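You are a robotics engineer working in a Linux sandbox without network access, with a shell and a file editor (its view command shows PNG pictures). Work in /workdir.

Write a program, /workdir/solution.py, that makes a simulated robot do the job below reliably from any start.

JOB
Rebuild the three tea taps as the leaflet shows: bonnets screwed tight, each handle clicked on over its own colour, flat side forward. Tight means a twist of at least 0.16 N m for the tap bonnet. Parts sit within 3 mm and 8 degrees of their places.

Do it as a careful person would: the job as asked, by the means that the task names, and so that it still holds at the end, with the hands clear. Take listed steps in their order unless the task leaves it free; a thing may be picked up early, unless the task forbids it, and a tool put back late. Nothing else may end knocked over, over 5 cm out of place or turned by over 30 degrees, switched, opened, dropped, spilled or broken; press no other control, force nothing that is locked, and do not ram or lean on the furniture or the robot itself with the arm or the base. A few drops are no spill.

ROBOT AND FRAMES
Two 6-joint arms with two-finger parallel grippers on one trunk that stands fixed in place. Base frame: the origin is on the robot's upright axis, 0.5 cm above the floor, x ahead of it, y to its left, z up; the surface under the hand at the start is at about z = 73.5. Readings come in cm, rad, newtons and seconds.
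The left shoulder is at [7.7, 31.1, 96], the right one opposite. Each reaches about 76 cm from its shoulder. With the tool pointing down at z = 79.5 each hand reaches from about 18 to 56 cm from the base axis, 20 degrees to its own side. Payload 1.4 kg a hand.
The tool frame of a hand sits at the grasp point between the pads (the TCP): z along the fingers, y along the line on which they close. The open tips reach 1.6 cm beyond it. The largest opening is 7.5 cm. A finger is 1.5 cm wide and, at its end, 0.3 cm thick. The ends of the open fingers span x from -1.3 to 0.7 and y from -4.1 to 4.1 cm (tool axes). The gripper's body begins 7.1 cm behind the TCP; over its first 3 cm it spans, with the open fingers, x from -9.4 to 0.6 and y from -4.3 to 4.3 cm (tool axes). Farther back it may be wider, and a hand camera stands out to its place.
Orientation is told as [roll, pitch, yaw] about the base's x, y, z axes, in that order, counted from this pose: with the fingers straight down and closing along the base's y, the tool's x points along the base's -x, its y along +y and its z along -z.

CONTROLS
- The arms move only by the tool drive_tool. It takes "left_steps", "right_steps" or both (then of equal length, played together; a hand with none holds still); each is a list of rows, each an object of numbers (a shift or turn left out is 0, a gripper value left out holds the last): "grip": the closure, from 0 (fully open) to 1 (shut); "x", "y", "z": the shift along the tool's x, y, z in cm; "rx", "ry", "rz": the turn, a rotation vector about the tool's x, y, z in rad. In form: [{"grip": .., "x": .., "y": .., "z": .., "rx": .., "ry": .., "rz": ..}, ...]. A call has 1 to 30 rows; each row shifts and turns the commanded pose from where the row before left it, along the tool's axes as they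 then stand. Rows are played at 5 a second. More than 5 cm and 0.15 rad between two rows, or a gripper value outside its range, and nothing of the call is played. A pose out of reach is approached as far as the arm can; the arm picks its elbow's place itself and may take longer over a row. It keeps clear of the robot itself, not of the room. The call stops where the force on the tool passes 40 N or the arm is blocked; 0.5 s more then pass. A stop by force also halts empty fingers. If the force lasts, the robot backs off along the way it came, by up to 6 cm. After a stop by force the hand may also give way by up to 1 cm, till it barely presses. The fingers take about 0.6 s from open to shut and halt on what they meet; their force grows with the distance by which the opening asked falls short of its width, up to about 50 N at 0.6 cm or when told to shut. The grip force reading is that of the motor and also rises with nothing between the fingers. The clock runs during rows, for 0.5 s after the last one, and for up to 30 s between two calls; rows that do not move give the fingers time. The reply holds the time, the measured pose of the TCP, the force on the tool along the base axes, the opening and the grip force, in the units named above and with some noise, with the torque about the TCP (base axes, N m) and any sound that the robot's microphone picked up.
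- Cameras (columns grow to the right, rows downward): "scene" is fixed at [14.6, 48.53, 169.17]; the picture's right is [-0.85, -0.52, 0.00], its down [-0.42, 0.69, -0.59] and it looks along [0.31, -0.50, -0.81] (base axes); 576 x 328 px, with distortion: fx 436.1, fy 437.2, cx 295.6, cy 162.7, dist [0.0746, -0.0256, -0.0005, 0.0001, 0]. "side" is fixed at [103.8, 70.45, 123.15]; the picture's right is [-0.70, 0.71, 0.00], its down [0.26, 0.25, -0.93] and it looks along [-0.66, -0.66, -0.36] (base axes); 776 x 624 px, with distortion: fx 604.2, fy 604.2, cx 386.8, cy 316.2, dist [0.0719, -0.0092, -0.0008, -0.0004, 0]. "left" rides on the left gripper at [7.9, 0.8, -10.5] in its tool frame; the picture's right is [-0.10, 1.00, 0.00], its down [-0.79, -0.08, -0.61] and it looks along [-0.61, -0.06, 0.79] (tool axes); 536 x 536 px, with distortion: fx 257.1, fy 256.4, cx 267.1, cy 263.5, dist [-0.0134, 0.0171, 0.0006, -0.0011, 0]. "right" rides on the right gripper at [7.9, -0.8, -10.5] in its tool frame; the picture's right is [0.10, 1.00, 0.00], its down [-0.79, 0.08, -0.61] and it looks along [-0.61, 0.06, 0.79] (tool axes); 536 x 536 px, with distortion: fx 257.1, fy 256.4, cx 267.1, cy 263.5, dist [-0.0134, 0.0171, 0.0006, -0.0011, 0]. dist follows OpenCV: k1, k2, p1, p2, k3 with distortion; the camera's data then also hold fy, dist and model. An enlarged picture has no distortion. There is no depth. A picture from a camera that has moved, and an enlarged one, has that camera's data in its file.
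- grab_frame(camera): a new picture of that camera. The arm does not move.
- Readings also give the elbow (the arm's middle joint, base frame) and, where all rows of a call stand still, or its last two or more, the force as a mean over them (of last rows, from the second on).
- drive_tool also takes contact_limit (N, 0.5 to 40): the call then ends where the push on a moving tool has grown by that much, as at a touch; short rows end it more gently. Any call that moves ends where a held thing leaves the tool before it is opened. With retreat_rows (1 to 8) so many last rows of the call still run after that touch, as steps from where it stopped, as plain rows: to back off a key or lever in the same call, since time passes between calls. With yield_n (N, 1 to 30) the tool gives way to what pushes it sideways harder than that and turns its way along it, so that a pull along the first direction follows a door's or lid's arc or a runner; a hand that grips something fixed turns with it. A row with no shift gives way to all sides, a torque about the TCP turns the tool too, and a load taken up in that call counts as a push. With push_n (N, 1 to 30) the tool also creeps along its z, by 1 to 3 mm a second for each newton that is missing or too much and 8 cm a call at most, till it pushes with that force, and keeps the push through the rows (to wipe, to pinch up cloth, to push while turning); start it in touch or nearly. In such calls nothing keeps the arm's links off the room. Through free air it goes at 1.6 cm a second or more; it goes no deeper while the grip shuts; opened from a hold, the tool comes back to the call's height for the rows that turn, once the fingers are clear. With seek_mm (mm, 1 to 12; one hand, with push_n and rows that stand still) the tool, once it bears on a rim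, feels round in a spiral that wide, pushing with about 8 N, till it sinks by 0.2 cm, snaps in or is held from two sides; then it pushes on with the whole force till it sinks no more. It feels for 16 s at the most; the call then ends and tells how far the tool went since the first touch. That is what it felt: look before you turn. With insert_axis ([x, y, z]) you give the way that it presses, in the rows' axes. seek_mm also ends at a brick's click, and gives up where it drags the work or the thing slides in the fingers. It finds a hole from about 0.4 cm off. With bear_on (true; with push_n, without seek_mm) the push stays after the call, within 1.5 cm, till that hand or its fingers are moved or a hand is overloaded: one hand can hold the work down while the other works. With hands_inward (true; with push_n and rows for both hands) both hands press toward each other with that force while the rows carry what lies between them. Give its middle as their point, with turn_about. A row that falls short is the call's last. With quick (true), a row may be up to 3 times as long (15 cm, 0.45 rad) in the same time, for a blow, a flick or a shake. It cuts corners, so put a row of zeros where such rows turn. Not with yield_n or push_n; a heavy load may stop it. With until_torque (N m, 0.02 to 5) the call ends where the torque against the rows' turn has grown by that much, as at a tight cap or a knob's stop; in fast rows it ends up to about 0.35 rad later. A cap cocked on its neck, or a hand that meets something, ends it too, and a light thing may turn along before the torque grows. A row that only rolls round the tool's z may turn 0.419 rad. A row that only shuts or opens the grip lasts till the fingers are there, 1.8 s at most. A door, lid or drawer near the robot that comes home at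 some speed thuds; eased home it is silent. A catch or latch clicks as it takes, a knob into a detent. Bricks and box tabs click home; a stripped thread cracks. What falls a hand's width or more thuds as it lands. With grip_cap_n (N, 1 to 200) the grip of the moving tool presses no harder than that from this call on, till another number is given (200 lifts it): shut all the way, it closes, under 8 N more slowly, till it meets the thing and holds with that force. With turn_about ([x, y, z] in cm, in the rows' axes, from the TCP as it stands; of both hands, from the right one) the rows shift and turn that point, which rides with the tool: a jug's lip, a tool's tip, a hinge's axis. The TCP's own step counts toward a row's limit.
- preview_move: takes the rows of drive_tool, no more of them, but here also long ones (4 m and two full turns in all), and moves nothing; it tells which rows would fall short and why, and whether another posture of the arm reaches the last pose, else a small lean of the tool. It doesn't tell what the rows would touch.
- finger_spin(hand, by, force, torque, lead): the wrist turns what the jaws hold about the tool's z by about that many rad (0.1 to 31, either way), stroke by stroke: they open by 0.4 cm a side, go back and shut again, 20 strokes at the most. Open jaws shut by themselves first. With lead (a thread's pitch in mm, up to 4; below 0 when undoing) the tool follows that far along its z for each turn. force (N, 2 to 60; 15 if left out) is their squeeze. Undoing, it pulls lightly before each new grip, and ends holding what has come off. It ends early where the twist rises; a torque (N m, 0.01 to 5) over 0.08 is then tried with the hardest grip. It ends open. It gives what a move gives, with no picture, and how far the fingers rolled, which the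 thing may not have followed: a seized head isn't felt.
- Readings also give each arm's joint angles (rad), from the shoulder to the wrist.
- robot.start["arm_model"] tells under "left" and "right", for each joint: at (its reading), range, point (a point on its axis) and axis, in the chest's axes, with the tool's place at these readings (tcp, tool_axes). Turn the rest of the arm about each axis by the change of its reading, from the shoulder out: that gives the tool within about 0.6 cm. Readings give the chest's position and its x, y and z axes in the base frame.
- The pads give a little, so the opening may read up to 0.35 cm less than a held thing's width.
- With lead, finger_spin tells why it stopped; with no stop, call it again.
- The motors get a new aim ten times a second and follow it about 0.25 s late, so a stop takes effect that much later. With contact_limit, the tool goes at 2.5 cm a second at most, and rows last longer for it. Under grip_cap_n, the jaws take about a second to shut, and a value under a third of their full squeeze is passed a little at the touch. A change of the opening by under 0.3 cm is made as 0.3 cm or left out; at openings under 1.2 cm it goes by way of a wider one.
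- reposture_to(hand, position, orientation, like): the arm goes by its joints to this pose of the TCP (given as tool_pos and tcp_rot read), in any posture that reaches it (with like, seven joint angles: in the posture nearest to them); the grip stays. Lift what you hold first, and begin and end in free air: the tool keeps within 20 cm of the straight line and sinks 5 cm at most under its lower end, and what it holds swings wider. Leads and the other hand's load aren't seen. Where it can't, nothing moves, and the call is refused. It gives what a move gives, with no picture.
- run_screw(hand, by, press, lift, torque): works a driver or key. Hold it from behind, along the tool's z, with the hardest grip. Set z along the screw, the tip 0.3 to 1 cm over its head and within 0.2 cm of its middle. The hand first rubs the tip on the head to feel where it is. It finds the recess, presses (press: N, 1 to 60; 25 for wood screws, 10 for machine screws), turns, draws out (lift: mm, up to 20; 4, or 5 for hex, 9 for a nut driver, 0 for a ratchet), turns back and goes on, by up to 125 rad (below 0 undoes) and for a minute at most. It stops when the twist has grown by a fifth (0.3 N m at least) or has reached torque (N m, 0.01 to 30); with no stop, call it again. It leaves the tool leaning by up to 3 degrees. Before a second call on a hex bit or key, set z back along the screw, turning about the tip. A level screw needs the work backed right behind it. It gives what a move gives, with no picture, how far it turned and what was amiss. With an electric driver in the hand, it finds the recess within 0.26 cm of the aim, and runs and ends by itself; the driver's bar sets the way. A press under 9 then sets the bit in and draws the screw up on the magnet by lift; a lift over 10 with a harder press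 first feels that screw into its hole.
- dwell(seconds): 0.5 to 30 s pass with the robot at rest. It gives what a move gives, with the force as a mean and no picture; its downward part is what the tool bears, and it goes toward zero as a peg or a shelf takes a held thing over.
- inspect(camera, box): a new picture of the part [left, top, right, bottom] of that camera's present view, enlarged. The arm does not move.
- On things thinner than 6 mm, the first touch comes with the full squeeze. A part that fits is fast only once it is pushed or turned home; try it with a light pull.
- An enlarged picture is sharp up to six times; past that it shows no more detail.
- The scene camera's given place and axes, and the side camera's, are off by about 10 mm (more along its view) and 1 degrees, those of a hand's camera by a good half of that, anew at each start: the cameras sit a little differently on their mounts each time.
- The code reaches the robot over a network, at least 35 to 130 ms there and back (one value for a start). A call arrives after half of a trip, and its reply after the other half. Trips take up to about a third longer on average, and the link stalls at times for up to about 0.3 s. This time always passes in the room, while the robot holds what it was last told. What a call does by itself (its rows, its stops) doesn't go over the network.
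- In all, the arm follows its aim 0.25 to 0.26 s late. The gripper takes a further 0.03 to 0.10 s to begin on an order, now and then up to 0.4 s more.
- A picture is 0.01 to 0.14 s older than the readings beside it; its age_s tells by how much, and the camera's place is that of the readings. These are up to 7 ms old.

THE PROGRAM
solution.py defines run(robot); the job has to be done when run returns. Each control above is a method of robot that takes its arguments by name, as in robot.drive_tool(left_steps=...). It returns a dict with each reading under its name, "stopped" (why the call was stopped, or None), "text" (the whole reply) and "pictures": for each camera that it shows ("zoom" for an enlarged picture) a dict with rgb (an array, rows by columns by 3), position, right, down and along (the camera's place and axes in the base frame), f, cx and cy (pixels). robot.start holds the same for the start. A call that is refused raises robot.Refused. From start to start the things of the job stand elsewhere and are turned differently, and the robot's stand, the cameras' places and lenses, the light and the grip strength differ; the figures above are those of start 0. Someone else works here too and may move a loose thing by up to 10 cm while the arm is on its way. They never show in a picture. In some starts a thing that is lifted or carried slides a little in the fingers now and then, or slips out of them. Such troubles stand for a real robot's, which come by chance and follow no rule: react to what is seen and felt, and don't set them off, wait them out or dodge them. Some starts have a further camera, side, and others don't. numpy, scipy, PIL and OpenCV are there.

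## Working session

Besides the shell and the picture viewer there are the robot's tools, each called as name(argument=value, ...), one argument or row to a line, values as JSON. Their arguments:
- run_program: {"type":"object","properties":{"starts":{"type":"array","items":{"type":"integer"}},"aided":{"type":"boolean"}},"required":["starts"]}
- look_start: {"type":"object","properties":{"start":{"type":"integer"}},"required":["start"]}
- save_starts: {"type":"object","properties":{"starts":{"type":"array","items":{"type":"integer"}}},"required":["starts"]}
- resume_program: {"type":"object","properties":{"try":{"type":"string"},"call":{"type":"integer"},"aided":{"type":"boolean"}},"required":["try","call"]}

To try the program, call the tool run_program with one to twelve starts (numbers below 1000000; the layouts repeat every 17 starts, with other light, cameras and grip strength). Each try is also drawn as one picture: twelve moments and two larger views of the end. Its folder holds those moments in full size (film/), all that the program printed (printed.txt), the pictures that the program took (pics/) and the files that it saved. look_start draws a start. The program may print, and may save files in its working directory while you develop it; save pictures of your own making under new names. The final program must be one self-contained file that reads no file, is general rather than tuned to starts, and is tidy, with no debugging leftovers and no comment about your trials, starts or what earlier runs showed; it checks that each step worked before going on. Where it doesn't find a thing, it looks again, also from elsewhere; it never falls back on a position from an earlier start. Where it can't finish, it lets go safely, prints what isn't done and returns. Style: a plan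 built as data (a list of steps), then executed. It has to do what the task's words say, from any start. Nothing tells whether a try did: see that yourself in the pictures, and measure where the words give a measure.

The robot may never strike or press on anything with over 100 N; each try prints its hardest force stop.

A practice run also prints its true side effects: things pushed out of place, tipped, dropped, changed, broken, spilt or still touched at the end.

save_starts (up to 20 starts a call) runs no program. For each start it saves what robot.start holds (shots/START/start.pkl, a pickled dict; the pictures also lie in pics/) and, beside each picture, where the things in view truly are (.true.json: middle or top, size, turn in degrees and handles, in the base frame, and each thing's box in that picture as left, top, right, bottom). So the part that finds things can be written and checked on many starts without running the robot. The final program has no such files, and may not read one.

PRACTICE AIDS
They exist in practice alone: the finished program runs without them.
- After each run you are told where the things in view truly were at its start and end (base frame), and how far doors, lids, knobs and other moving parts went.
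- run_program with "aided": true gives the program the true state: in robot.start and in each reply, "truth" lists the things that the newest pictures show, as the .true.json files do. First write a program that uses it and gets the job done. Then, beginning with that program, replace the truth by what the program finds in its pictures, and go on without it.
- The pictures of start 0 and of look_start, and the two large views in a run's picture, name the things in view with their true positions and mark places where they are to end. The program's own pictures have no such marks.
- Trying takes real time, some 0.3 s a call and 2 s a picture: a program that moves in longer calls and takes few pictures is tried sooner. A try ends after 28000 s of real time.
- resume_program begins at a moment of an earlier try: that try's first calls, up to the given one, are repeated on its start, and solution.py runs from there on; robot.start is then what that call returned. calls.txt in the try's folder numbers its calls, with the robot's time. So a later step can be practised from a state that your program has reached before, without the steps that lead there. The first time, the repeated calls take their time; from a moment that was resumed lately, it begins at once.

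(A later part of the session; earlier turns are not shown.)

```bash
cd /workdir && cat dev/m9_job.py && cat dev/m3_things.py
```

```text
from m8_stray import *  #dev

# ---------------------------------------------------------------- the job

Step = namedtuple("Step", "action part tap")
PLAN = [
    Step("survey", None, None),
    *(Step("fit", "plug", tap) for tap in reversed(TAPS)),
    *(Step("seat", "plug", tap) for tap in TAPS),
    *(Step("fit", "stem", tap) for tap in reversed(TAPS)),
    *(Step("fit", "spring", tap) for tap in reversed(TAPS)),
    *(Step(action, "bonnet", tap) for tap in TAPS for action in ("fit", "tighten")),
    *(Step(action, "handle", tap) for tap in TAPS for action in ("fit", "click")),
]
ATTEMPTS = 6
# Searching: tiles along a side, how far (cm) the camera stands aside, and the margin that a fit has to have.
SWEEPS = ((3, 0, 0.1), (3, 14, 0.08), (9, -12, 0.14))
CALIBRATION_POSES = ((32, 25, 96, 0, -5), (34, 30, 92, 0, -15), (30, 20, 94, -20, -10))
SURVEY_POSES = ((34, 18, 98, 0, 25), (38, 26, 100, 0, 20), (36, 8, 100, -10, 20), (42, 20, 96, 0, 20), (30, 30, 102, 0, 15))


class Job:
    def __init__(self, robot):
        self.robot = robot
        self.parts = [Part(name, kind.board, pose((kind.column, y, BOARD_TOP[kind.board])))
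                      for name, kind in KINDS.items() for y in BOARD_ROWS]
        self.hands = [Retriever(robot, side, self.parts) for side in ("left", "right")]

    def use(self, hand):
        for other in self.hands:
            if other is not hand:
                other.park()
        return hand

    def easiest(self, parts, costs_of, limit=np.inf):
        """The hand, part and grip with the least cost, or None if that is not under the limit."""
        costs, hand, part = min(((costs_of(hand, part), hand, part) for hand in self.hands for part in parts),
                                key=lambda option: option[0].min())
        say('   EASIEST', hand.side, self.parts.index(part), cheapest(costs)[0] * 5 - 177, cheapest(costs)[1] * 10 - 180, costs.min())  #dev
        if costs.min() < limit:
            return self.use(hand), part, grips_on(part.kind)[cheapest(costs)]

    def part_in(self, name, tap):
        return next((part for part in self.parts if (part.name, part.tap) == (name, tap)), None)

    def survey(self, *_):
        """Finds the cameras' mounts, the stand, the boards and the handles' colours."""
        for hand, board in zip(self.hands, BOARD_TOP):
            for spot in CALIBRATION_POSES:
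                hand.stand_at(*spot, FULL_OPENING)
                if hand.calibrate():
                    break
            else:
                raise Trouble(f"the {hand.side} camera does not show its fingers")
            missing = [board, "stand"]
            for spot in SURVEY_POSES:
                self.use(hand).stand_at(*spot, 0)
                view = hand.picture()
                missing = [name for name in missing if not hand.find(name, view)]
                if not missing:
                    break
            else:
                raise Trouble(f"the {missing[0]} is not found")
        for hand, other in itertools.permutations(self.hands):
            for name, at in list(other.places.items()):
                hand.places.setdefault(name, hand.places["stand"] @ inv(other.places["stand"]) @ at)
        if not any(self.read_colours(self.hands[1], spot) for spot in SURVEY_POSES):
            raise Trouble("the handles' colours can't be told")

    def read_colours(self, hand, spot):
        """Tells the handles apart by the colours that they show from this spot, if these leave no doubt."""
        hand.stand_at(*spot, FULL_OPENING)
        hand.look("peg board")
        handles = [part for part in self.parts if part.name == "handle"]
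        spots = [(0, y, z) for y in (-0.7, 0, 0.7) for z in np.linspace(1, 6, 8)]
        seen = hand.colours(np.vstack([carry(hand.where(part), spots) for part in handles]))
        seen = unit(seen.reshape(len(handles), -1, 3).sum(1))
        match, order = max(((seen * unit([TINTS[c] for c in order])).sum(), order) for order in itertools.permutations(TAPS))
        say('colours', order, match, seen.ravel())  #dev
        for part, colour in zip(handles, order):
            part.colour = colour if match > 0.85 * len(handles) else "any"
        return handles[0].colour != "any"

    def search(self, part, tap):
        """Looks for a lost part in the tap, then on the table ever farther round where it was last, and then
        again from other places. Tells whether it is found."""
        def hand_over(place, aside):
            free = [hand for hand in self.hands if not hand.held]
            hand = self.use(max(free, key=lambda hand: hand.outward * carry(hand.places["stand"], place)[1]))
            hand.peer_at(carry(hand.places["stand"], place), aside)
            return hand

        def in_the_tap():
            if self.part_in(part.name, tap):
                return False
            hand = hand_over((0, TAPS[tap], 0), 0)
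            return hand.confirm(part, hand.places["stand"] @ in_tap(tap, part.kind.seat, yaw_of(part.at)), 0.06, tap)

        def on_the_table(count, aside, margin):
            for place in carry(part.at, part.middle) * (1, 1, 0) + square(TILE - 1, count):
                x, y, _ = carry(self.hands[0].places["stand"], place)
                if 16 < x < 76 and abs(y) < 58:
                    hand = hand_over(place, aside)
                    fit = hand.scan(part, carry(hand.places["stand"], place))
                    if fit.support > part.kind.support + margin / 2 and hand.confirm(part, fit.pose, margin):
                        return True
            return False

        say('   SEARCH', part.name, part.at[:3, 3])  #dev
        return in_the_tap() or any(on_the_table(*sweep) for sweep in SWEEPS)

    def spares(self, name, tap):
        """The part of this kind that is in the tap, or else those that could go there. Lost ones are sought first."""
        for part in self.parts:
            if part.name == name and not part.on and not part.missing:
                part.missing = not self.search(part, tap)
        found = [part for part in self.parts if part.name == name and part.on and part.colour in ("any", tap)]
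        spares = [part for part in found if part.tap == tap] or [part for part in found if not part.tap]
        if not spares:
            raise Trouble(f"no {name} for the {tap} tap is to be found")
        return spares

    def fetch(self, name, tap, taps):
        """Gets a part for a tap into a hand, in a grip that is good for all these taps. Gives that hand."""
        for _ in range(5):
            spares = self.spares(name, tap)
            hand = next((hand for hand in self.hands if hand.held in spares), None) or self.take_up(spares, taps)
            if np.isfinite(hand.putting_costs(hand.held, taps, inv(hand.held.at))):
                return self.use(hand)
            self.use(hand).lay_down(taps)
        raise Trouble(f"the {name} can't be taken the right way up")

    def take_up(self, spares, taps):
        """Picks the part that is easiest to bring to the taps, straight or else by way of the table."""
        sample, grips = spares[0], grips_on(spares[0].kind)[:, :18:9]
        ways = ((lambda hand: np.tile(hand.putting_costs(sample, taps, grips).repeat(9, axis=1), 2), REGRIP_COST),
                (lambda hand: hand.detours(sample, taps)[2], np.inf))
        for costs_of, limit in ways:
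            onward = {hand: costs_of(hand) for hand in self.hands}
            if choice := self.easiest(spares, lambda hand, part: hand.grip_costs(part, hand.where(part)) + onward[hand], limit):
                hand, part, grip = choice
                hand.pick(part, grip)
                return hand
        for hand in self.hands:
            if hand.held:
                self.use(hand).lay_down(TAPS)
        raise Trouble(f"no hand can take the {sample.name}")

    def fit(self, name, tap):
        """Brings a part to its tap, or sets the one that is askew in it in afresh. A spring makes way for its stem."""
        if self.spares(name, tap)[0].sits:
            return
        if name == "stem" and self.part_in("spring", tap) and not self.part_in("stem", tap):
            self.fetch("spring", tap, [tap]).lay_down([tap])
        hand = self.fetch(name, tap, [tap])
        part, stem, seat = hand.held, self.part_in("stem", tap), hand.insert(tap)
        if name == "spring":
            stem.sprung = True
            hand.ease_down(seat, stem)
        else:
            hand.relax()
        hand.leave_in(tap)
        if not part.sits:
            raise Trouble(f"the {name} is askew in the {tap} tap")

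    def seat(self, name, tap):
        """Pushes a plug down to the bottom of its tap, with a stem."""
        part = self.part_in(name, tap)
        if not part.fast:
            self.fetch("stem", tap, TAPS).press_home(part)
            part.fast = not part.proud
        if not part.fast:
            raise Trouble(f"the plug sticks in the {tap} tap")

    def reach(self, part, costs_of):
        """The hand and grip that are best for working on a part in its tap."""
        if choice := self.easiest([part], costs_of):
            return choice[::2]
        raise Trouble(f"no hand reaches the {part.name} of the {part.tap} tap")

    def tighten(self, name, tap):
        def stroke_costs(hand, part):
            costs = hand.grip_costs(part, hand.where(part))
            return np.max([np.roll(costs, k, axis=1) for k in range(round(STROKE / np.ptp(SPINS[:2])) + 1)], axis=0)

        part = self.part_in(name, tap)
        if not part.fast:
            part.at = in_tap(tap, part.at[2, 3])
            hand, grip = self.reach(part, stroke_costs)
            tight = hand.screw(part, grip)
            hand.see_tap(tap)
            part.fast = tight and not part.proud
            say('   TIGHT', tight)  #dev
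        if not part.fast:
            raise Trouble(f"the bonnet of the {tap} tap is not tight")
        part.at = in_tap(tap, part.kind.seat)

    def click(self, name, tap):
        """Clicks a handle on. One that has clicked on askew is pulled off, to be fitted afresh."""
        def turning_costs(hand, part):
            straight = hand.where(part) @ flat_pose(0, 0, 0, -wrap(yaw_of(part.at), np.pi))
            return hand.grip_costs(part, hand.where(part)) + hand.grip_costs(part, straight)

        def done():
            return part.fast and abs(wrap(yaw_of(part.at), np.pi)) < 5 * DEG

        part = self.part_in(name, tap)
        if not done():
            hand, grip = self.reach(part, turning_costs)
            (hand.pick if part.fast else hand.click_on)(part, grip)
        if not done():
            raise Trouble(f"the {tap} handle is not clicked on straight")

    def carry_out(self, step):
        """Tries a step a few times, after making good what has come undone at its tap. Tells whether it worked."""
        steps = [other for other in PLAN[:PLAN.index(step) + 1] if other.tap == step.tap]
        for attempt in range(ATTEMPTS):
            note_step(self, step, attempt)  #dev
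            try:
                for hand in self.hands if attempt else ():
                    hand.back_off()
                for other in steps:
                    getattr(self, other.action)(other.part, other.tap)
                return True
            except (Trouble, self.robot.Refused) as trouble:
                problem = trouble
                say('TROUBLE', len(LOG) - 1, problem)  #dev
        print("Giving up on a step:", problem)
        self.clear_hands()
        return False

    def clear_hands(self):
        """Lays down what the hands hold and takes them away from the work."""
        for hand in self.hands * 2:
            with contextlib.suppress(Trouble, self.robot.Refused):
                hand.back_off()
                if hand.held:
                    self.use(hand).lay_down(TAPS)
                hand.park()


def run(robot):
    job, undone = Job(robot), []
    for step in PLAN:
        if dev_skip(job, step): continue  #dev
        if any(failed.tap in (None, step.tap) for failed in undone) or not job.carry_out(step):
            undone.append(step)
    job.clear_hands()
    for step in undone:
        print("Not done:", *filter(None, (step.action, step.tap, step.part)))
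from m2_shape import *  #dev

# ---------------------------------------------------------------- the things of the job
# A part's frame has z along its axis and its origin where the part bears on its seat.
# The tap stand's and the boards' frames lie on the table, x pointing away from the worker.

TAPS = {"red": 9.5, "yellow": 0.0, "green": -9.5}
NECK_TOP = 9.7
BOARD_HALF = (9.5, 8.5)
BOARD_TOP = {"drain board": 1.2, "peg board": 0.8}
BOARD_ROWS = (5.5, 0.0, -5.5)
FULL_OPENING = 7.5
PLUG_SQUASH = 0.955

# column: where on its board; support: the least share of its edges that a picture shows; size: between the
# pads, along its axes; room: how much wider the fingers open; hold: the pads' height on it; squeeze and
# push, to get it in: N. Its heights in the tap: clear of it, surely gone in, the lowest while it is held, and seated.
Kind = namedtuple("Kind", "board column support size room hold squeeze push clear entered lowest seat")
KINDS = {
    "plug": Kind("drain board", -6.0, 0.28, (2.2, 2.2, 2.0), 1.6, 1.8, 12, 4, 9.7, 9.45, 8.9, 7.0),
    "stem": Kind("drain board", 0.0, 0.47, (0.8, 0.8, 4.8), 1.6, 2.2, 45, 4, 10.2, 9.27, 8.7, 9.0),
    "spring": Kind("drain board", 6.0, 0.27, (1.5, 1.5, 2.0), 1.4, 1.5, 18, 0, 13.0, 10.6, 9.0, 9.36),
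    "bonnet": Kind("peg board", -5.0, 0.32, (4.2, 4.2, 3.0), 1.1, 1.0, 30, 4, 13.0, 9.65, 9.3, 8.8),
    "handle": Kind("peg board", 4.5, 0.35, (1.2, 2.85, 6.3), 1.6, 5.2, 45, 4, 13.0, 12.2, 11.85, 11.75),
}
# How a part can lie on level ground: its lean, and its turn about its own axis, in degrees.
RESTS = {"plug": ((0, 0), (90, 0), (180, 0)), "stem": ((99, 0),), "spring": ((0, 0), (90, 0)),
         "bonnet": ((0, 0), (90, 0), (122, 0), (180, 0)), "handle": ((93, 0), (85, 90))}


def patch(xs, ys, z, tint):
    return box(xs, ys, (z - 0.01, z), tint)


def tap_shape(colour):
    return shape_of(
        Lathe([(0.735, 3.39), (0.84, 5.6), (1.69, 6.46), (1.69, 7.28)], "black"),
        Lathe([(1.71, 7.28), (1.71, 8.29)], colour, {0: colour}),
        Lathe([(1.69, 8.29), (1.69, 8.62), (1.54, 8.72), (1.54, 9.58), (1.5, NECK_TOP)], "black",
              {0: "black"}, 1.21),
        patch((-3.99, -2.01), (-3.79, 3.79), 0.52, colour))


def stand_shape():
    along_x, along_y = turn((0, np.pi / 2, 0)), turn((np.pi / 2, 0, 0))
    shape = shape_of(patch((-4.23, 8.8), (-14.32, 14.32), 0.5, "any"))
    shape.append((Lathe([(1.58, -12.32), (1.58, 12.32)], "any"), pose((6.5, 0, 7), along_y)))
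    for colour, y in TAPS.items():
        shape += placed(tap_shape(colour), pose((0, y, 0)))
        shape.append((Lathe([(0.8, 1.4), (0.8, 3.6), (1.15, 3.6), (1.15, 5)], None), pose((0, y, 7), along_x)))
    post = Lathe([(1.6, 0.5), (1.6, 0.8), (1, 0.8), (1, 6)], None)
    return shape + [(post, pose((6.5, y, 0))) for y in (-4.75, 4.75)]


def board_shape(name):
    (x, y), top = BOARD_HALF, BOARD_TOP[name]
    pegs = [(Lathe([(0.35, 0), (0.35, 1)], None), pose((KINDS["handle"].column, row, top))) for row in BOARD_ROWS]
    return shape_of(box((-x, x), (-y, y), (0, top), "blue")) + pegs * (name == "peg board")


@functools.cache
def handle_shape(colour):
    levels = ((0.605, 0.88, 1.2), (0.62, 1.44, 6.0), (0.52, 1.2, 6.4))
    corners = [(a * x, b * y, z) for thick, wide, z in levels for a in (1, -1) for b in (1, -1)
               for x, y in ((thick, wide - 0.15), (thick - 0.15, wide))]
    return shape_of(Union(Lathe([(0.92, 0), (0.92, 1.27)], colour), Block(corners, colour)),
                    patch((-0.55, 0.55), (-1.15, 1.15), 6.4, "any"))


PART_SHAPES = {
    "plug": shape_of(Lathe([(0.86, 0), (1.15, 0.39), (1.15, 2)], "red", {2: "any"}, 0.44)),
    "stem": shape_of(Lathe([(0.22, -0.8), (0.39, -0.55), (0.39, 0), (0.95, 0), (0.95, 0.31), (0.4, 0.31), (0.4, 3.75),
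                            (0.26, 4)], "any")),
    "spring": [(Coil(0.655, 0.093, [(0, 0.095), (0.6, 0.11), (5.4, 1.89), (6, 1.905)]), flat_pose(0, 0, 0, -np.pi / 2))],
    "bonnet": shape_of(Lathe([(2.09, 0), (2.09, 1.6), (1.2, 3)], "any", {1: "any", 2: "any"}, 0.476)),
}
SPRING_ROOM = shape_of(Lathe([(0.47, 0.31), (0.47, 2.35)], None))
FIXTURE_SHAPES = {"stand": stand_shape(), **{name: board_shape(name) for name in BOARD_TOP}}


class Part:
    """A loose part. It lies at `at` in the frame of `on`: a board, the stand or a hand; None while it is lost.
    fast: pushed, screwed or clicked home; stray: away from its place on the board; missing: sought in vain;
    sprung: a stem that may have a spring on it."""

    def __init__(self, name, on, at):
        self.name, self.on, self.at, self.colour, self.tap = name, on, at, "any", None
        self.fast = self.stray = self.missing = self.sprung = False

    @property
    def kind(self):
        return KINDS[self.name]._replace(hold=3.0) if self.sprung else KINDS[self.name]

    @property
    def shape(self):
        return handle_shape(self.colour) if self.name == "handle" else PART_SHAPES[self.name] + SPRING_ROOM * self.sprung

    @property
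    def middle(self):
        return ball_round(self.shape[0][0])[0]

    def width(self, grips):
        """How wide it is between the pads in these grips, which are poses of the tool in its frame."""
        return norm(grips[..., :3, 1] * self.kind.size, axis=-1)

    def gape(self, grips):
        return np.minimum(self.width(grips) + self.kind.room, FULL_OPENING).round(1)

    def rests(self, yaws):
        """The poses in which it can lie on level ground with its middle over the origin."""
        poses = [pose(rotation=turn((0, lean * DEG, 0)) @ turn(UP * spin * DEG)) @ pose(-self.middle)
                 for lean, spin in RESTS[self.name]]
        return [flat_pose(0, 0, -corners_of(placed(self.shape, p))[:, 2].min(), yaw) @ p for p in poses for yaw in yaws]

    @property
    def rise(self):
        """How far it is above its seat in the tap."""
        return self.at[2, 3] - self.kind.seat

    @property
    def steady(self):
        """Whether its place is so sure that it helps to find what it stands on."""
        return self.fast and self.name == "bonnet" if self.tap else not self.stray

    @property
    def proud(self):
        return self.rise > 0.28

    def would_sit(self, tap, at):
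        """Whether it is down in a tap and upright at this pose."""
        return at[2, 3] < self.kind.entered and lean_of(at) < 7 * DEG and norm(at[:2, 3] - (0, TAPS[tap])) < 0.7

    @property
    def sits(self):
        return bool(self.tap) and self.would_sit(self.tap, raised(self.at, -0.1))


@functools.cache
def hand_shape(opening):
    """Both fingers, the gripper's body and the wrist in the tool frame."""
    levels = ((1.6, 0.6, -0.5, -0.04, 0.26), (-0.93, 0.62, -2.79, 0.07, 0.68), (-2.6, 0.64, -4.24, 0.14, 1.33),
              (-4.0, 0.65, -5.73, 0.2, 1.91), (-6.0, 0.6, -9.0, 0.25, 2.8))
    shape = shape_of(box((-9.4, 0.6), (-4.8, 4.8), (-12, -5.9)), box((-8, -0.8), (-3.6, 3.6), (-27, -12)))
    for side in (1, -1):
        rings = [[(x, side * (opening / 2 + y), z) for x in (front, back) for y in (inner, outer)]
                 for z, front, back, inner, outer in levels]
        shape += shape_of(Union(*(Block(rings[k] + rings[k + 1], "black" if k < 3 else None) for k in range(4))))
    return shape


def board_pattern():
    x, y = BOARD_HALF
    return [((-x - 3, x + 3), (-y - 3, y + 3), "any"), ((-x, x), (-y, y), "blue")]


def stand_pattern():
    labels = [((-4, -2), (y - 3.8, y + 3.8), colour) for colour, y in TAPS.items()]
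    return [((-4.2, 0), (-14.3, 14.3), "any"), *labels]
```

```bash
cd /workdir && cat dev/m6_hand.py && cat dev/m8_stray.py
```

```text
from m5_arm import *  #dev

# ---------------------------------------------------------------- an arm with its camera

PAD = np.array([-0.1, 0.0, 1.25])
ALONG_FINGERS = np.array([np.sin(23 * DEG), 0, np.cos(23 * DEG)])
TABLE_HEIGHT = 73.5
HOME_AREA = list(itertools.product((22, 27), (-53, 53)))


class SeeingArm(Arm):
    """Readings are off by more than the parts allow, so each arm keeps the places of the stand and the
    boards as its own camera last showed them, and looks again after every longer move."""

    def __init__(self, robot, side, parts):
        self.parts, self.places, self.seen_from = parts, {}, {}
        super().__init__(robot, side)
        self.outward = 1 if side == "left" else -1
        self.wide = View(robot.start["pictures"][side])
        self.mount = inv(self.read) @ self.wide.stated

    @property
    def camera(self):
        return self.tool @ self.mount

    @property
    def held(self):
        return next((part for part in self.parts if part.on == self.side), None)

    def frame(self, name):
        return self.tool if name == self.side else self.places[name]

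    def where(self, part):
        return self.frame(part.on) @ part.at

    def nearest(self, point):
        """The stand or board that is nearest to a point."""
        return min(self.places, key=lambda name: distance_to(placed(FIXTURE_SHAPES[name], self.places[name]), point[None], 99.0))

    def landmark(self, name):
        """The stand or a board with the parts that are steady on it."""
        return FIXTURE_SHAPES[name] + [solid for part in self.parts if part.on == name and part.steady
                                       for solid in placed(part.shape, part.at)]

    def things(self, but=None):
        """All on the table but a part or a landmark."""
        shapes = [placed(FIXTURE_SHAPES[name], at) for name, at in self.places.items() if name != but]
        shapes += [placed(part.shape, self.where(part)) for part in self.parts
                   if part.on in self.places and part is not but and not (part.on == but and part.steady)]
        return sum(shapes, [])

    def sight(self, view, but=None):
        load = placed(self.held.shape, self.held.at) if self.held not in (None, but) else []
        return Sight(view, self.camera, self.things(but) + placed(hand_shape(round(self.opening, 1)) + load, self.tool))

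    def picture(self, points=None):
        """The whole view, or an enlargement that holds these points."""
        low, high = np.zeros(2), self.wide.size
        if points is not None:
            pixels = self.wide.project(carry(inv(self.camera), points))
            half = np.clip(np.ptp(pixels, axis=0).max() / 2 + 22, 60, high.min() / 2)
            middle = np.clip((pixels.min(0) + pixels.max(0)) / 2, half, high - half)
            low, high = middle - half, middle + half
        reply = self.robot.inspect(camera=self.side, box=[int(edge) for edge in (*low, *high)])
        note_pic(self, reply, mount=self.mount, places=dict(self.places), zoom=points is not None, parts=[(p.name, p.on, p.at, p.colour) for p in self.parts], fits=[])  #dev
        return View(reply["pictures"]["zoom"])

    def calibrate(self):
        """Finds how the camera sits on the hand from where it shows the fingers."""
        doubt = spread((0.35, 0.35, 0.7), 0.4 * DEG, self.mount)
        fit = locate(hand_shape(self.opening), np.eye(4), doubt, Sight(self.picture(), self.mount, ()), 36)
        say('mount', self.side, to_twist(fit.pose) * [1, 1, 1, 57, 57, 57], fit.support)  #dev
        if fit.support > 0.55:
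            self.mount = inv(fit.pose) @ self.mount
        return fit.support > 0.55

    def anchor(self, name, at):
        """What stands on the table is level: any lean that it seems to have is the hand's."""
        level = about(self.tool[:3, 3], align(at[:3, 2], UP))
        self.skew = inv(self.posture) @ level @ self.tool
        self.places[name], self.seen_from[name] = level @ at, self.tool

    def find(self, name, view):
        """Searches a picture for the stand or a board."""
        sight = self.sight(view, name)
        if name == "stand":
            guesses = match_pattern(sight, stand_pattern(), TABLE_HEIGHT + 1, np.arange(-60, 61, 5) * DEG)
        else:
            spots = match_pattern(sight, board_pattern(), TABLE_HEIGHT + 1, np.arange(-45, 45, 5) * DEG)
            guesses = [spot @ flat_pose(0, 0, 0, k * np.pi / 2) for spot in spots for k in range(4)]
        fits = []
        for guess in (raised(guess, -1) for guess in guesses):
            doubt = spread(1.0, (0, 0, 0.1)) + spread(0.5, 3 * DEG, inv(guess) @ self.tool)
            fits.append(locate(self.landmark(name), guess, doubt, sight, 10))
        fit = max(fits, key=lambda fit: fit.support * min(fit.count, 150))
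        note_fit(name, fit)  #dev
        say('find', len(LOG) - 1, self.side, name, np.array([f.support for f in fits]), fit.count)  #dev
        found = fit.support > 0.5 and fit.count > 100
        if found:
            self.anchor(name, fit.pose)
        return found

    def look(self, name):
        """Measures the place of the stand or a board afresh."""
        guess, gone = self.places[name], to_twist(inv(self.seen_from.get(name, np.eye(4))) @ self.tool)
        far = min(norm(gone[:3]) + 15 * norm(gone[3:]), 25)
        doubt = spread(0.15 + 0.04 * far, (0.3 + 0.07 * far) * DEG, inv(guess) @ self.tool)
        fit = locate(self.landmark(name), guess, doubt, self.sight(self.picture(), name), 8 + far)
        note_fit(name, fit)  #dev
        say('   look', len(LOG) - 1, name, fit.support, fit.count, 'shift', carry(fit.pose @ inv(guess), self.tool[:3, 3]) - self.tool[:3, 3], to_twist(inv(guess) @ fit.pose)[3:] / DEG)  #dev
        seen = fit.support > 0.4 and fit.count > 60
        if seen:
            self.anchor(name, fit.pose)
        return seen

    def examine(self, part, doubt, others=()):
        """Fits a part to an enlarged picture; doubt is a covariance in the part's frame. Unless the fit is
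        a good one, the other poses are tried as well; the more they are tipped, the better they have to fit.
        A stray plug is also tried the other way up. Gives by how much the fit is better than it has to be, or 0."""
        def fitted(at, doubt, handicap):
            squash = PLUG_SQUASH if (part.name, part.on) == ("plug", self.side) else 1
            fit = locate(placed(part.shape, inv(at) @ np.diag([1, squash, 1, 1]) @ at), frame @ at, doubt, sight, reach)
            swing = wrap(lean_of(inv(frame if part.tap else self.where(part)) @ fit.pose), np.pi)
            return fit._replace(support=fit.support - handicap - 0.17 * abs(swing))

        frame, least, fits = self.frame(part.on), part.kind.support, []
        sight = self.sight(self.picture(corners_of(placed(part.shape, self.where(part)))), part)
        reach = 0.65 * sight.view.f / norm((self.where(part) - self.camera)[:3, 3])
        for at in (part.at, *others):
            tipped = lean_of(at) if part.tap else 0
            fits.append(fitted(at, doubt + spread(0.5 * tipped, 0.3 * tipped), 0.03 * bool(fits)))
            if fits[0].merit > least + 0.15:
                break
        fit = max(fits, key=lambda fit: (fit.support - 0.8 * least) * np.sqrt(fit.count))
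        if part.name == "plug" and part.stray:
            flipped = fitted(inv(frame) @ fit.pose @ about(part.middle, TOOL_DOWN), spread(0.3, 0.1, pose(part.middle)), 0.03)
            fit = max(fit, flipped, key=lambda fit: (fit.support - least) * fit.count)
            if fit is flipped: fits.append(fit); say('   FLIPPED')  #dev
        note_fit(self.parts.index(part), fit); guess = self.where(part)  #dev
        say('   examine', len(LOG) - 1, part.name, part.on, fit.support, fit.count, 'moved', carry(fit.pose, part.middle) - carry(guess, part.middle), turn_vector((fit.pose @ inv(guess))[:3, :3]) / DEG, 'alt', [f is fit for f in fits].index(True), true_near(part, fit.pose))  #dev
        if fit.merit > least:
            part.at = inv(frame) @ fit.pose
        return max(fit.merit - least, 0)

    def colours(self, points):
        """The colours that the camera shows at these points; zero where it does not show them."""
        view = self.picture(points)
        pixels = view.project(carry(inv(self.camera), points))[None].astype(np.float32)
        shown = view.shows(pixels[0]) & ~hidden(placed(hand_shape(self.opening), self.tool), points, self.camera[:3, 3], 0.2)
        return chroma(cv2.remap(cv2.medianBlur(view.smooth, 5), pixels, None, cv2.INTER_LINEAR))[0] * shown[:, None]

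    def outline(self, opening):
        """Points all over the fingers, the gripper's body and the camera."""
        points = [carry(self.mount, list(itertools.product((-2, 0, 2), (-2, 0, 2), (-3, 0.5))))]
        for solid, _ in hand_shape(round(opening, 1)):
            for corners in (block.points for block in getattr(solid, "solids", [solid])):
                points += [(a + b) / 2 for a, b in itertools.combinations_with_replacement(corners, 2)]
        return np.unique(np.vstack(points).round(1), axis=0)

    def clearance(self, poses, points, but=None):
        """For each pose of the tool, how far these points of it surely stay from the table and the things."""
        places = np.vstack([carry(p, points) for p in poses])
        table = self.places[self.nearest(poses[0][:3, 3])][2, 3]
        gaps = np.minimum(distance_to(self.things(but), places), places[:, 2] - table)
        return (gaps.reshape(len(poses), -1) - 0.05 * norm((points - PAD) * (1, 0, 1), axis=1)).min(1)

    def overhang(self, poses):
        """For each pose of the tool, how far the hand stands out from the area between the robot and the things
        of the job. Anything may stand beyond that area."""
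        sides = ConvexHull(np.vstack([corners_of(self.things())[:, :2], HOME_AREA])).equations
        bulk = np.vstack([corners_of(hand_shape(0)[:2]), self.mount[:3, 3] * 1.2, PAD])
        places = poses[:, :2, :3] @ bulk.T + poses[:, :2, 3:]
        return (sides[:, :2] @ places + sides[:, 2:]).max((1, 2)).clip(0)

    def costs(self, part, ats, grips, least_gap=0.1, straight=2.5):
        """How awkward it is to come down to a part at these poses in these grips (stacks that broadcast), the last
        centimetres straight; inf where it can't be done."""
        poses = ats @ grips
        flat, gapes = poses.reshape(-1, 4, 4), np.broadcast_to(part.gape(grips), poses.shape[:-2]).ravel()
        costs = 0.5 * (1 + flat[:, 2, :3] @ ALONG_FINGERS) + 3 * flat[:, 2, 1] ** 2 + (self.overhang(flat) / 3.3) ** 4
        costs[(flat[:, 2, 2] > -0.25) | (abs(flat[:, 2, 1]) > 0.5) | (costs > 4)] = np.inf
        for height, weight, slack in ((0, 1.0, 0.05), (straight, 0.2, 0.05), (5.5, 0.2, 1.2)):
            if (live := np.isfinite(costs)).any():
                costs[live] += weight * self.chain.strain(raised(flat[live], height) @ inv(self.skew), slack)
            for gape in np.unique(gapes[np.isfinite(costs)]):
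                live = np.isfinite(costs) & (gapes == gape)
                gap = self.clearance(raised(flat[live], height + 0.3), self.outline(gape), part)
                costs[live] += weight * np.where(gap > least_gap, (0.8 - gap).clip(0) ** 2 + 30 * (0.1 - gap).clip(0), np.inf)
        return costs.reshape(poses.shape[:-2])

    def travel(self, goal, opening=None):
        """Up, across and down, as high as it takes to stay clear of things."""
        self.regain_aim()
        load = corners_of(placed(self.held.shape, self.held.at) if self.held else [])[::3]
        points, ends = np.vstack([self.outline(max(self.opening, opening or 0)), load]), (self.tool, goal)
        for height in min(end[2, 3] for end in ends) + np.arange(0, 24, 1.5):
            tops = [raised(end, max(height - end[2, 3], 0)) for end in ends]
            across = self.arc(*tops)
            if not self.places or self.clearance([tops[0], *across], points).min() > 1.6:
                break
        self.follow(self.line(self.tool, tops[0], 2) + across + self.line(tops[1], goal, 2), learn=0.3, opening=opening)
        if self.stopped:
            raise Trouble("the arm was stopped on its way")

    def stand_at(self, x, y, z, yaw, tilt, opening=None):
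        """Goes to a pose given for the left arm, or to its mirror image."""
        self.travel(pose((x, y * self.outward, z), tool_rotation(yaw * self.outward * DEG, tilt * DEG)), opening)
from m7_work import *  #dev

# ---------------------------------------------------------------- parts that were moved or have fallen

TILE = 12.0
FREE_SPOTS = ((32, 16), (33, 6), (28, 23))
# A part may be let go some steps of tilt off the way it is to lie.
TIPS = np.array([-6, -4, -2, 0, 2, 4, 6])
REGRIP_COST, TIP_COST = 2.0, 0.3


def square(step, count):
    """Offsets on a level square grid, the nearest first."""
    line = step * (np.arange(count) - (count - 1) / 2)
    return np.array(sorted(itertools.product(line, line, [0]), key=norm))


class Retriever(Hand):
    """A hand that finds stray parts and lays them down anew till it can take them the right way up."""

    def on_ground(self, spots):
        """The spots, sunk to the table, a board or the stand's plate."""
        heights = np.zeros(len(spots))
        for name, at in self.places.items():
            slab, local = FIXTURE_SHAPES[name][0][0].corners(), carry(inv(at), spots)
            heights[((local > slab.min(0)) & (local < slab.max(0)))[:, :2].all(1)] = slab[:, 2].max()
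        return np.c_[spots[:, :2], heights + self.places[self.nearest(spots[0])][2, 3]]

    def peer_at(self, spot, aside):
        """Holds the camera high over the near side of the table, with the spot between the open fingers."""
        x, y = np.clip(spot[0] - 4, 28, 41), np.clip(spot[1] * self.outward + aside, -4, 30)
        yaw = np.clip(np.arctan2(spot[1] * self.outward - y, spot[0] - x + 8) / DEG, -50, 50)
        self.stand_at(x, y, TABLE_HEIGHT + 21, yaw, np.clip(spot[0] - 55, 0, 15), FULL_OPENING)
        self.look(self.nearest(spot))

    def scan(self, part, spot):
        """Searches a tile of the table round a spot for a lost part. Gives the best fit."""
        cells = [self.on_ground(spot + cell + square(TILE / 51, 17)) for cell in square(TILE / 3, 3)]
        radius = ball_round(part.shape[0][0])[1]
        sight = self.sight(self.picture(spot + square(TILE + radius, 2)))
        lying = [rest for rest in part.rests(SPINS[::2]) if abs(rest[2, 2]) < 0.9]
        standing = part.rests([0]) + [flat_pose(0, 0, 0, yaw) for yaw in SPINS[:18:3 if part.name == "handle" else 18]]
        slack = 0.11 * radius * sight.view.f / norm(spot - self.camera[:3, 3])
        guesses = sweep(part.shape, lying + standing, cells, sight, slack)
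        gaps = distance_to(self.things(), np.array([carry(guess, part.middle) for guess in guesses]).reshape(-1, 3))
        fits = [Fit(None, 0.0, 0)]
        for guess in [guess for guess, gap in zip(guesses, gaps) if gap > 0.3][:20]:
            doubt = spread((0.4, 0.4, 0.15), (0.07, 0.07, 0.15), pose(part.middle, guess[:3, :3].T))
            fit = refine(part.shape, guess, doubt, [sight], spacing=3)
            whole = len(edges_of(placed(part.shape, fit.pose), self.camera[:3, 3], 3 / sight.view.f))
            fits.append(fit._replace(support=fit.support * min(fit.count / whole + 0.3, 1)))
        best = max(fits, key=lambda fit: fit.support); LOG[-1].update(scan=(self.parts.index(part), spot))  #dev
        if best.count: note_fit(self.parts.index(part), best); say('   SCAN', len(LOG) - 1, best.support, int(lean_of(best.pose) / DEG), true_near(part, best.pose).split(' d ')[-1])  #dev
        return max(fits, key=lambda fit: fit.support)

    def confirm(self, part, at, margin, tap=None):
        """Checks by an enlarged picture whether a lost part is at this pose, and notes it there if so."""
        last, part.on = part.at, self.nearest(at[:3, 3])
        part.at, part.tap, part.stray = inv(self.places[part.on]) @ at, tap, not tap
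        if self.see_resting(part) <= margin:
            part.on, part.at, part.tap = None, last, None
        return bool(part.on)

    def putting_costs(self, part, taps, grips):
        """For each grip, how awkward it is to bring the part in it to the worst of these taps."""
        return 1.5 * np.max([self.tap_costs(part, tap, grips).min(-1) for tap in taps], axis=0)

    def detours(self, part, taps):
        """The poses in which the part can be laid on a free spot of the table, and the cost of getting it to
        the taps from each of them and from each row of grips."""
        spots = self.on_ground(np.array([(x, y * self.outward, TABLE_HEIGHT) for x, y in FREE_SPOTS]))
        rests = pose(spots[distance_to(self.things(part), spots, 6.0).argmax()]) @ np.array(part.rests(SPINS[::3]))
        grips = grips_on(part.kind)[:, ::9]
        laying = self.costs(part, rests[:, None, None], grips)
        from_grips = self.putting_costs(part, taps, grips[:, :2])
        laying = np.minimum(laying[..., :2], laying[..., 2:])
        if part.name != "handle":
            laying[:] = laying.min(-1, keepdims=True)
        tipping = laying.copy()
        tipping[:, :len(TILTS)] = np.min([np.roll(laying[:, :len(TILTS)], k, 1) + TIP_COST * abs(k) for k in TIPS], axis=0)
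        for _ in range(4):
            from_rests = (laying + from_grips).min((1, 2))
            from_grips = np.minimum(from_grips, REGRIP_COST + (tipping + from_rests[:, None, None]).min(0))
        return rests, from_rests, np.tile(from_grips.repeat(9, axis=1), 2)

    def lay_down(self, taps):
        """Lays the held part on the table, in the way that is best for getting it to the taps."""
        part = self.held
        self.see_held()
        rests, onward, _ = self.detours(part, taps)
        rests = rests[:, None] @ [flat_pose(0, 0, 0, spin) for spin in SPINS[::18 if part.name == "handle" else 1]]
        grips = inv(part.at) @ [about(PAD, turn((0, k * np.ptp(TILTS[:2]), 0))) for k in TIPS]
        costs = self.costs(part, raised(rests, 0.3)[:, :, None], grips)
        costs += np.minimum(onward, 99)[:, None, None] + TIP_COST * abs(TIPS)
        *rest, grip = cheapest(costs)
        say('   LAY', costs.min(), int(lean_of(rests[*rest]) / DEG), TIPS[grip])  #dev
        if np.isfinite(costs.min()):
            goal = rests[tuple(rest)] @ grips[grip]
        else:
            goal = pose(carry(rests[0, 0], part.middle) + UP * 1.5, tool_rotation(0, 0))
        lowest = corners_of(placed(part.shape, goal @ part.at))[:, 2].min() - self.on_ground(goal[None, :3, 3])[0, 2]
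        self.travel(raised(goal, 1.5 - lowest))
        self.lower(raised(goal, -0.8 - lowest), part.kind.push)
        self.go(raised(self.tool, 0.05))
        self.let_go(self.nearest(goal[:3, 3]))
        if not self.see_resting(part):
            self.lose(part, "did not stay where it was laid")
```

```bash
cd /workdir && cat dev/x10.py && cat dev/x8.py && cat dev/build.py && cat dev/sub.py && cat dev/devlog.py; ls; ls tries | tail -30
```

```text
# experiment: ways of sinking
def run(robot):
    arm = Arm(robot, 'left'); out = {}; rng = np.random.default_rng(int(abs(robot.start['left_tool_pos'][0]) * 1000))
    P = np.array([0.75, 0, 2.5])
    def miss(goal): return carry(goal, P) - carry(arm.tool, P)
    for n in range(24):
        for _ in range(99):
            y = rng.uniform(-14, 12); yaw = np.arctan2(y - 30, 44)
            goal = pose((49.5, y, 90.5), tool_rotation(yaw + rng.uniform(-.2, .2), rng.uniform(23, 48) * DEG))
            if arm.chain.strain(goal, 0.05) < 0.3 and arm.chain.solve(goal)[0][2] > 0.9: break
        arm.follow(arm.arc(arm.tool, raised(goal, 6)) + arm.line(raised(goal, 6), raised(goal, 3), 2), learn=0.3)
        mode = n % 4; T = []
        def rec(): T.append(-miss(goal) @ turn(UP * yaw)); return T[-1][2] > -2.0 and len(T) < 40
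        if mode == 0:
            arm.settle(raised(goal, 0.45), P, 0.1); arm.settle(arm.nod(goal, 0.35), P, 0.1); rec()
            arm.follow([arm.nod(arm.tool, (raised(goal, -0.3) - arm.tool)[2, 3])])
            while rec(): arm.follow([raised(goal, T[-1][2] - 0.3)])
        else:
            arm.settle(raised(goal, 2.4), P, 0.12)
            arm.go(raised(goal, 1.8), step=0.3)
            gain, step = ((0.5, 0.25), (0.8, 0.25), (0.5, 0.14))[mode - 1]
            while rec(): arm.play([pose(gain * miss(goal) * (1, 1, 0) - step * UP) @ arm.aim])
        out.setdefault(mode, []).append(np.array(T))
    _pk.dump(out, open('probe.pkl', 'wb'))
# experiment: spring and bonnet put on and taken off again and again
BUDGET = 2700
PLAN[:] = [s for s in PLAN if s.part in (None, 'plug', 'stem')] + [Step('cycle', 'spring', None)]
def cycle(self, *_):
    live = list(TAPS)
    def once(name, tap):
        hand = self.fetch(name, tap, [tap])
        part, seated = hand.held, hand.insert(tap)
        if name == 'spring':
            self.part_in('stem', tap).sprung = True
            hand.ease_down(seated, self.part_in('stem', tap))
        else: hand.relax()
        hand.leave_in(tap)
        return part.sits and self.part_in('stem', tap).sits
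    for tap in ('red', 'yellow', 'green'):
        for n in range(12):
            say('STEP', 99, 'call', len(LOG), 'fit spring', tap, 'attempt 0')
            try: ok = once('spring', tap)
            except Trouble as t:
                say('TROUBLE', len(LOG) - 1, t); ok = any(h.held for h in self.hands)
                for h in self.hands: h.back_off()
            say('CYC', tap, n, ok)
            if not ok: break
        if any(h.held for h in self.hands): self.clear_hands()
        elif ok:
            with contextlib.suppress(Trouble):
                hand = self.fetch('bonnet', tap, [tap])
                for n in range(6):
                    say('STEP', 99, 'call', len(LOG), 'fit bonnet', tap, 'attempt 0')
                    hand.insert(tap)
                    if n < 5: hand.go(raised(hand.tool, 4.5), step=0.3)
                hand.relax(); hand.leave_in(tap)
            if any(h.held for h in self.hands): self.clear_hands()
Job.cycle = cycle
Job.survey = functools.cache(Job.survey)
"""python3 dev/build.py [final | dev | experiment.py] [RUN CALL]: joins the modules into solution.py (with RUN CALL: for resume_program)"""
import sys,glob,re,pickle,base64
D='/workdir/dev/';mode=sys.argv[1] if len(sys.argv)>1 else 'dev'
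out=[]
for f in sorted(glob.glob(D+'m[0-9]*.py')):
    L=[l for l in open(f).read().split('\n') if not re.match(r'from m\d\w* import \*',l)]
    if mode=='final': L=[l for l in L if not l.endswith('#dev')]
    out.append('\n'.join(L).strip('\n'))
    if mode!='final' and f.endswith('m1_geom.py'): out.append(open(D+'devlog.py').read())
if mode not in('final','dev'): out.append(open(D+mode).read())
if len(sys.argv)>2:
    s=pickle.load(open(f'/workdir/runs/{sys.argv[2]}/snaps.pkl','rb'))[int(sys.argv[3])]
    out.append('import base64\nRESUME=_pk.loads(base64.b64decode(%r))'%base64.b64encode(s))
if mode!='final': out.append('''_run=run
class _Proxy:
    def __init__(s,r,start): s._r=r;s.start=start
    def __getattr__(s,k): return getattr(s._r,k)
def run(robot):
    import traceback
    if RESUME:
        st=RESUME[3]
        for p in st['pictures'].values(): p['rgb']=np.zeros(p['rgb'],np.uint8)
        robot=_Proxy(robot,st)
    try: _run(robot)
    except (Exception,Budget): say(traceback.format_exc());print(traceback.format_exc()[-600:])
    finally: save_log()''')
open('/workdir/solution.py','w').write('\n\n\n'.join(out)+'\n')
compile(open('/workdir/solution.py').read(),'solution.py','exec')
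def sub(f,a,b,n=1):
    f='/workdir/dev/'+f;s=open(f).read();assert a in s,(f,a);open(f,'w').write(s.replace(a,b,n))
def cut(f,a,b,new):
    p='/workdir/dev/'+f;s=open(p).read();i=s.index(a);j=s.index(b,i) if b else len(s);open(p,'w').write(s[:i]+new+s[j:])
import pickle as _pk, time as _tm
np.set_printoptions(precision=2, suppress=True, linewidth=200)
LOG = []
BUDGET = 2800
SNAPS = {}
RESUME = None
def say(*a):
    open('out.txt', 'a').write(' '.join('%.2f' % x if isinstance(x, (float, np.floating)) else str(x) for x in a) + '\n')
class Budget(BaseException): pass
def note_move(arm, reply):
    if not hasattr(arm, 'aim'): return
    if len(LOG) > BUDGET: raise Budget()
    r = {a: b for a, b in reply.items() if a not in ('pictures', 'text')}
    LOG.append(dict(kind='move', side=arm.side, aim=arm.aim, read=arm.posture, skew=arm.skew, q=arm.angles, sag=arm.sag, r=r))
    if r.get('heard') or r['stopped']: say('   !!', len(LOG) - 1, r['time'], r['stopped'], r.get('heard'))
def _pack(reply):
    p = dict(list(reply['pictures'].values())[0]); p['rgb'] = cv2.imencode('.jpg', np.asarray(p['rgb']), [cv2.IMWRITE_JPEG_QUALITY, 95, cv2.IMWRITE_JPEG_SAMPLING_FACTOR, cv2.IMWRITE_JPEG_SAMPLING_FACTOR_444])[1]
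    return p
def note_pic(arm, reply, **k):
    LOG.append(dict(kind='pic', side=arm.side, pic=_pack(reply), read=arm.posture, skew=arm.skew, w=arm.opening, truth=reply.get('truth'), **k))
def save_log():
    _pk.dump(LOG, open('log.pkl', 'wb')); _pk.dump(SNAPS, open('snaps.pkl', 'wb'))
    say('END calls', len(LOG), 'cpu', _tm.process_time())
def note_fit(what, fit):
    next(e for e in LOG[::-1] if e['kind'] == 'pic')['fits'].append((what, fit.pose, fit.support))
def true_near(part, at):
    T = [t for t in next(e for e in LOG[::-1] if e['kind'] == 'pic')['truth'] or [] if part.name in t['name']]
    if not T: return ''
    c = carry(at, part.middle); t = min(T, key=lambda t: norm(c - t['centre']))
    return 'TRUE %s tilt %s yaw %s d %s' % (t['centre'], t['tilt'], t['yaw'], (c - t['centre']).round(1))
def note_step(job, step, attempt):
    say('STEP', PLAN.index(step), 'call', len(LOG), *step, 'attempt', attempt)
    SNAPS[len(LOG)] = _pk.dumps((PLAN.index(step), [dict(vars(p)) for p in job.parts], [{k: v for k, v in vars(h).items() if k not in ('robot', 'parts', 'wide', 'chain')} for h in job.hands],
        {k: ({c: {**p, 'rgb': np.shape(p['rgb'])} for c, p in v.items()} if k == 'pictures' else v) for k, v in job.robot.start.items()}))
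def dev_skip(job, step):
    global RESUME
    if not RESUME: return False
    if PLAN.index(step) < RESUME[0]: return True
    for p, d in zip(job.parts, RESUME[1]): vars(p).update(d)
    for h, d in zip(job.hands, RESUME[2]): vars(h).update(d)
    RESUME = None
def dev_scene(job):
    for h in job.hands: h.park(); h.stand_at(16, 54, 100, 65, 0)
    for cam in ('scene', 'side'):
        if cam not in job.robot.start['pictures']: continue
        v = View(job.robot.start['pictures'][cam])
        for y in (-30, 0, 30):
            px = v.project(carry(inv(v.stated), [(x, y + d, 74) for x in (30, 72) for d in (-17, 17)]))
            r = job.robot.inspect(camera=cam, box=[int(e) for e in (*np.maximum(px.min(0), 0), *np.minimum(px.max(0), v.size))])
            LOG.append(dict(kind='scene', cam=cam, y=y, pic=_pack(r), truth=r.get('truth'), places=dict(job.hands[0].places), parts=[(p.name, p.on, p.at, p.colour) for p in job.parts]))
    say('SCENE', len(LOG) - 1)
    for h in job.hands: h.stand_at(30, 33, 97, 0, 20)
def dev_lost(job, part):
    if not getattr(part, 'noted', 0):
        part.noted = 1; say('LOST', part.name, part.at[:3, 3]); dev_scene(job)
        for h in job.hands:
            for spot in ((38, 26, 96, 0, 10), (36, 6, 96, -10, 10)):
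                h.stand_at(*spot, 0); h.look('stand')
            h.park()
    return False
dev
mont.py
pics
runs
shots
solution.py
start0
t.py
tmpls: cannot access 'tries': No such file or directory
```

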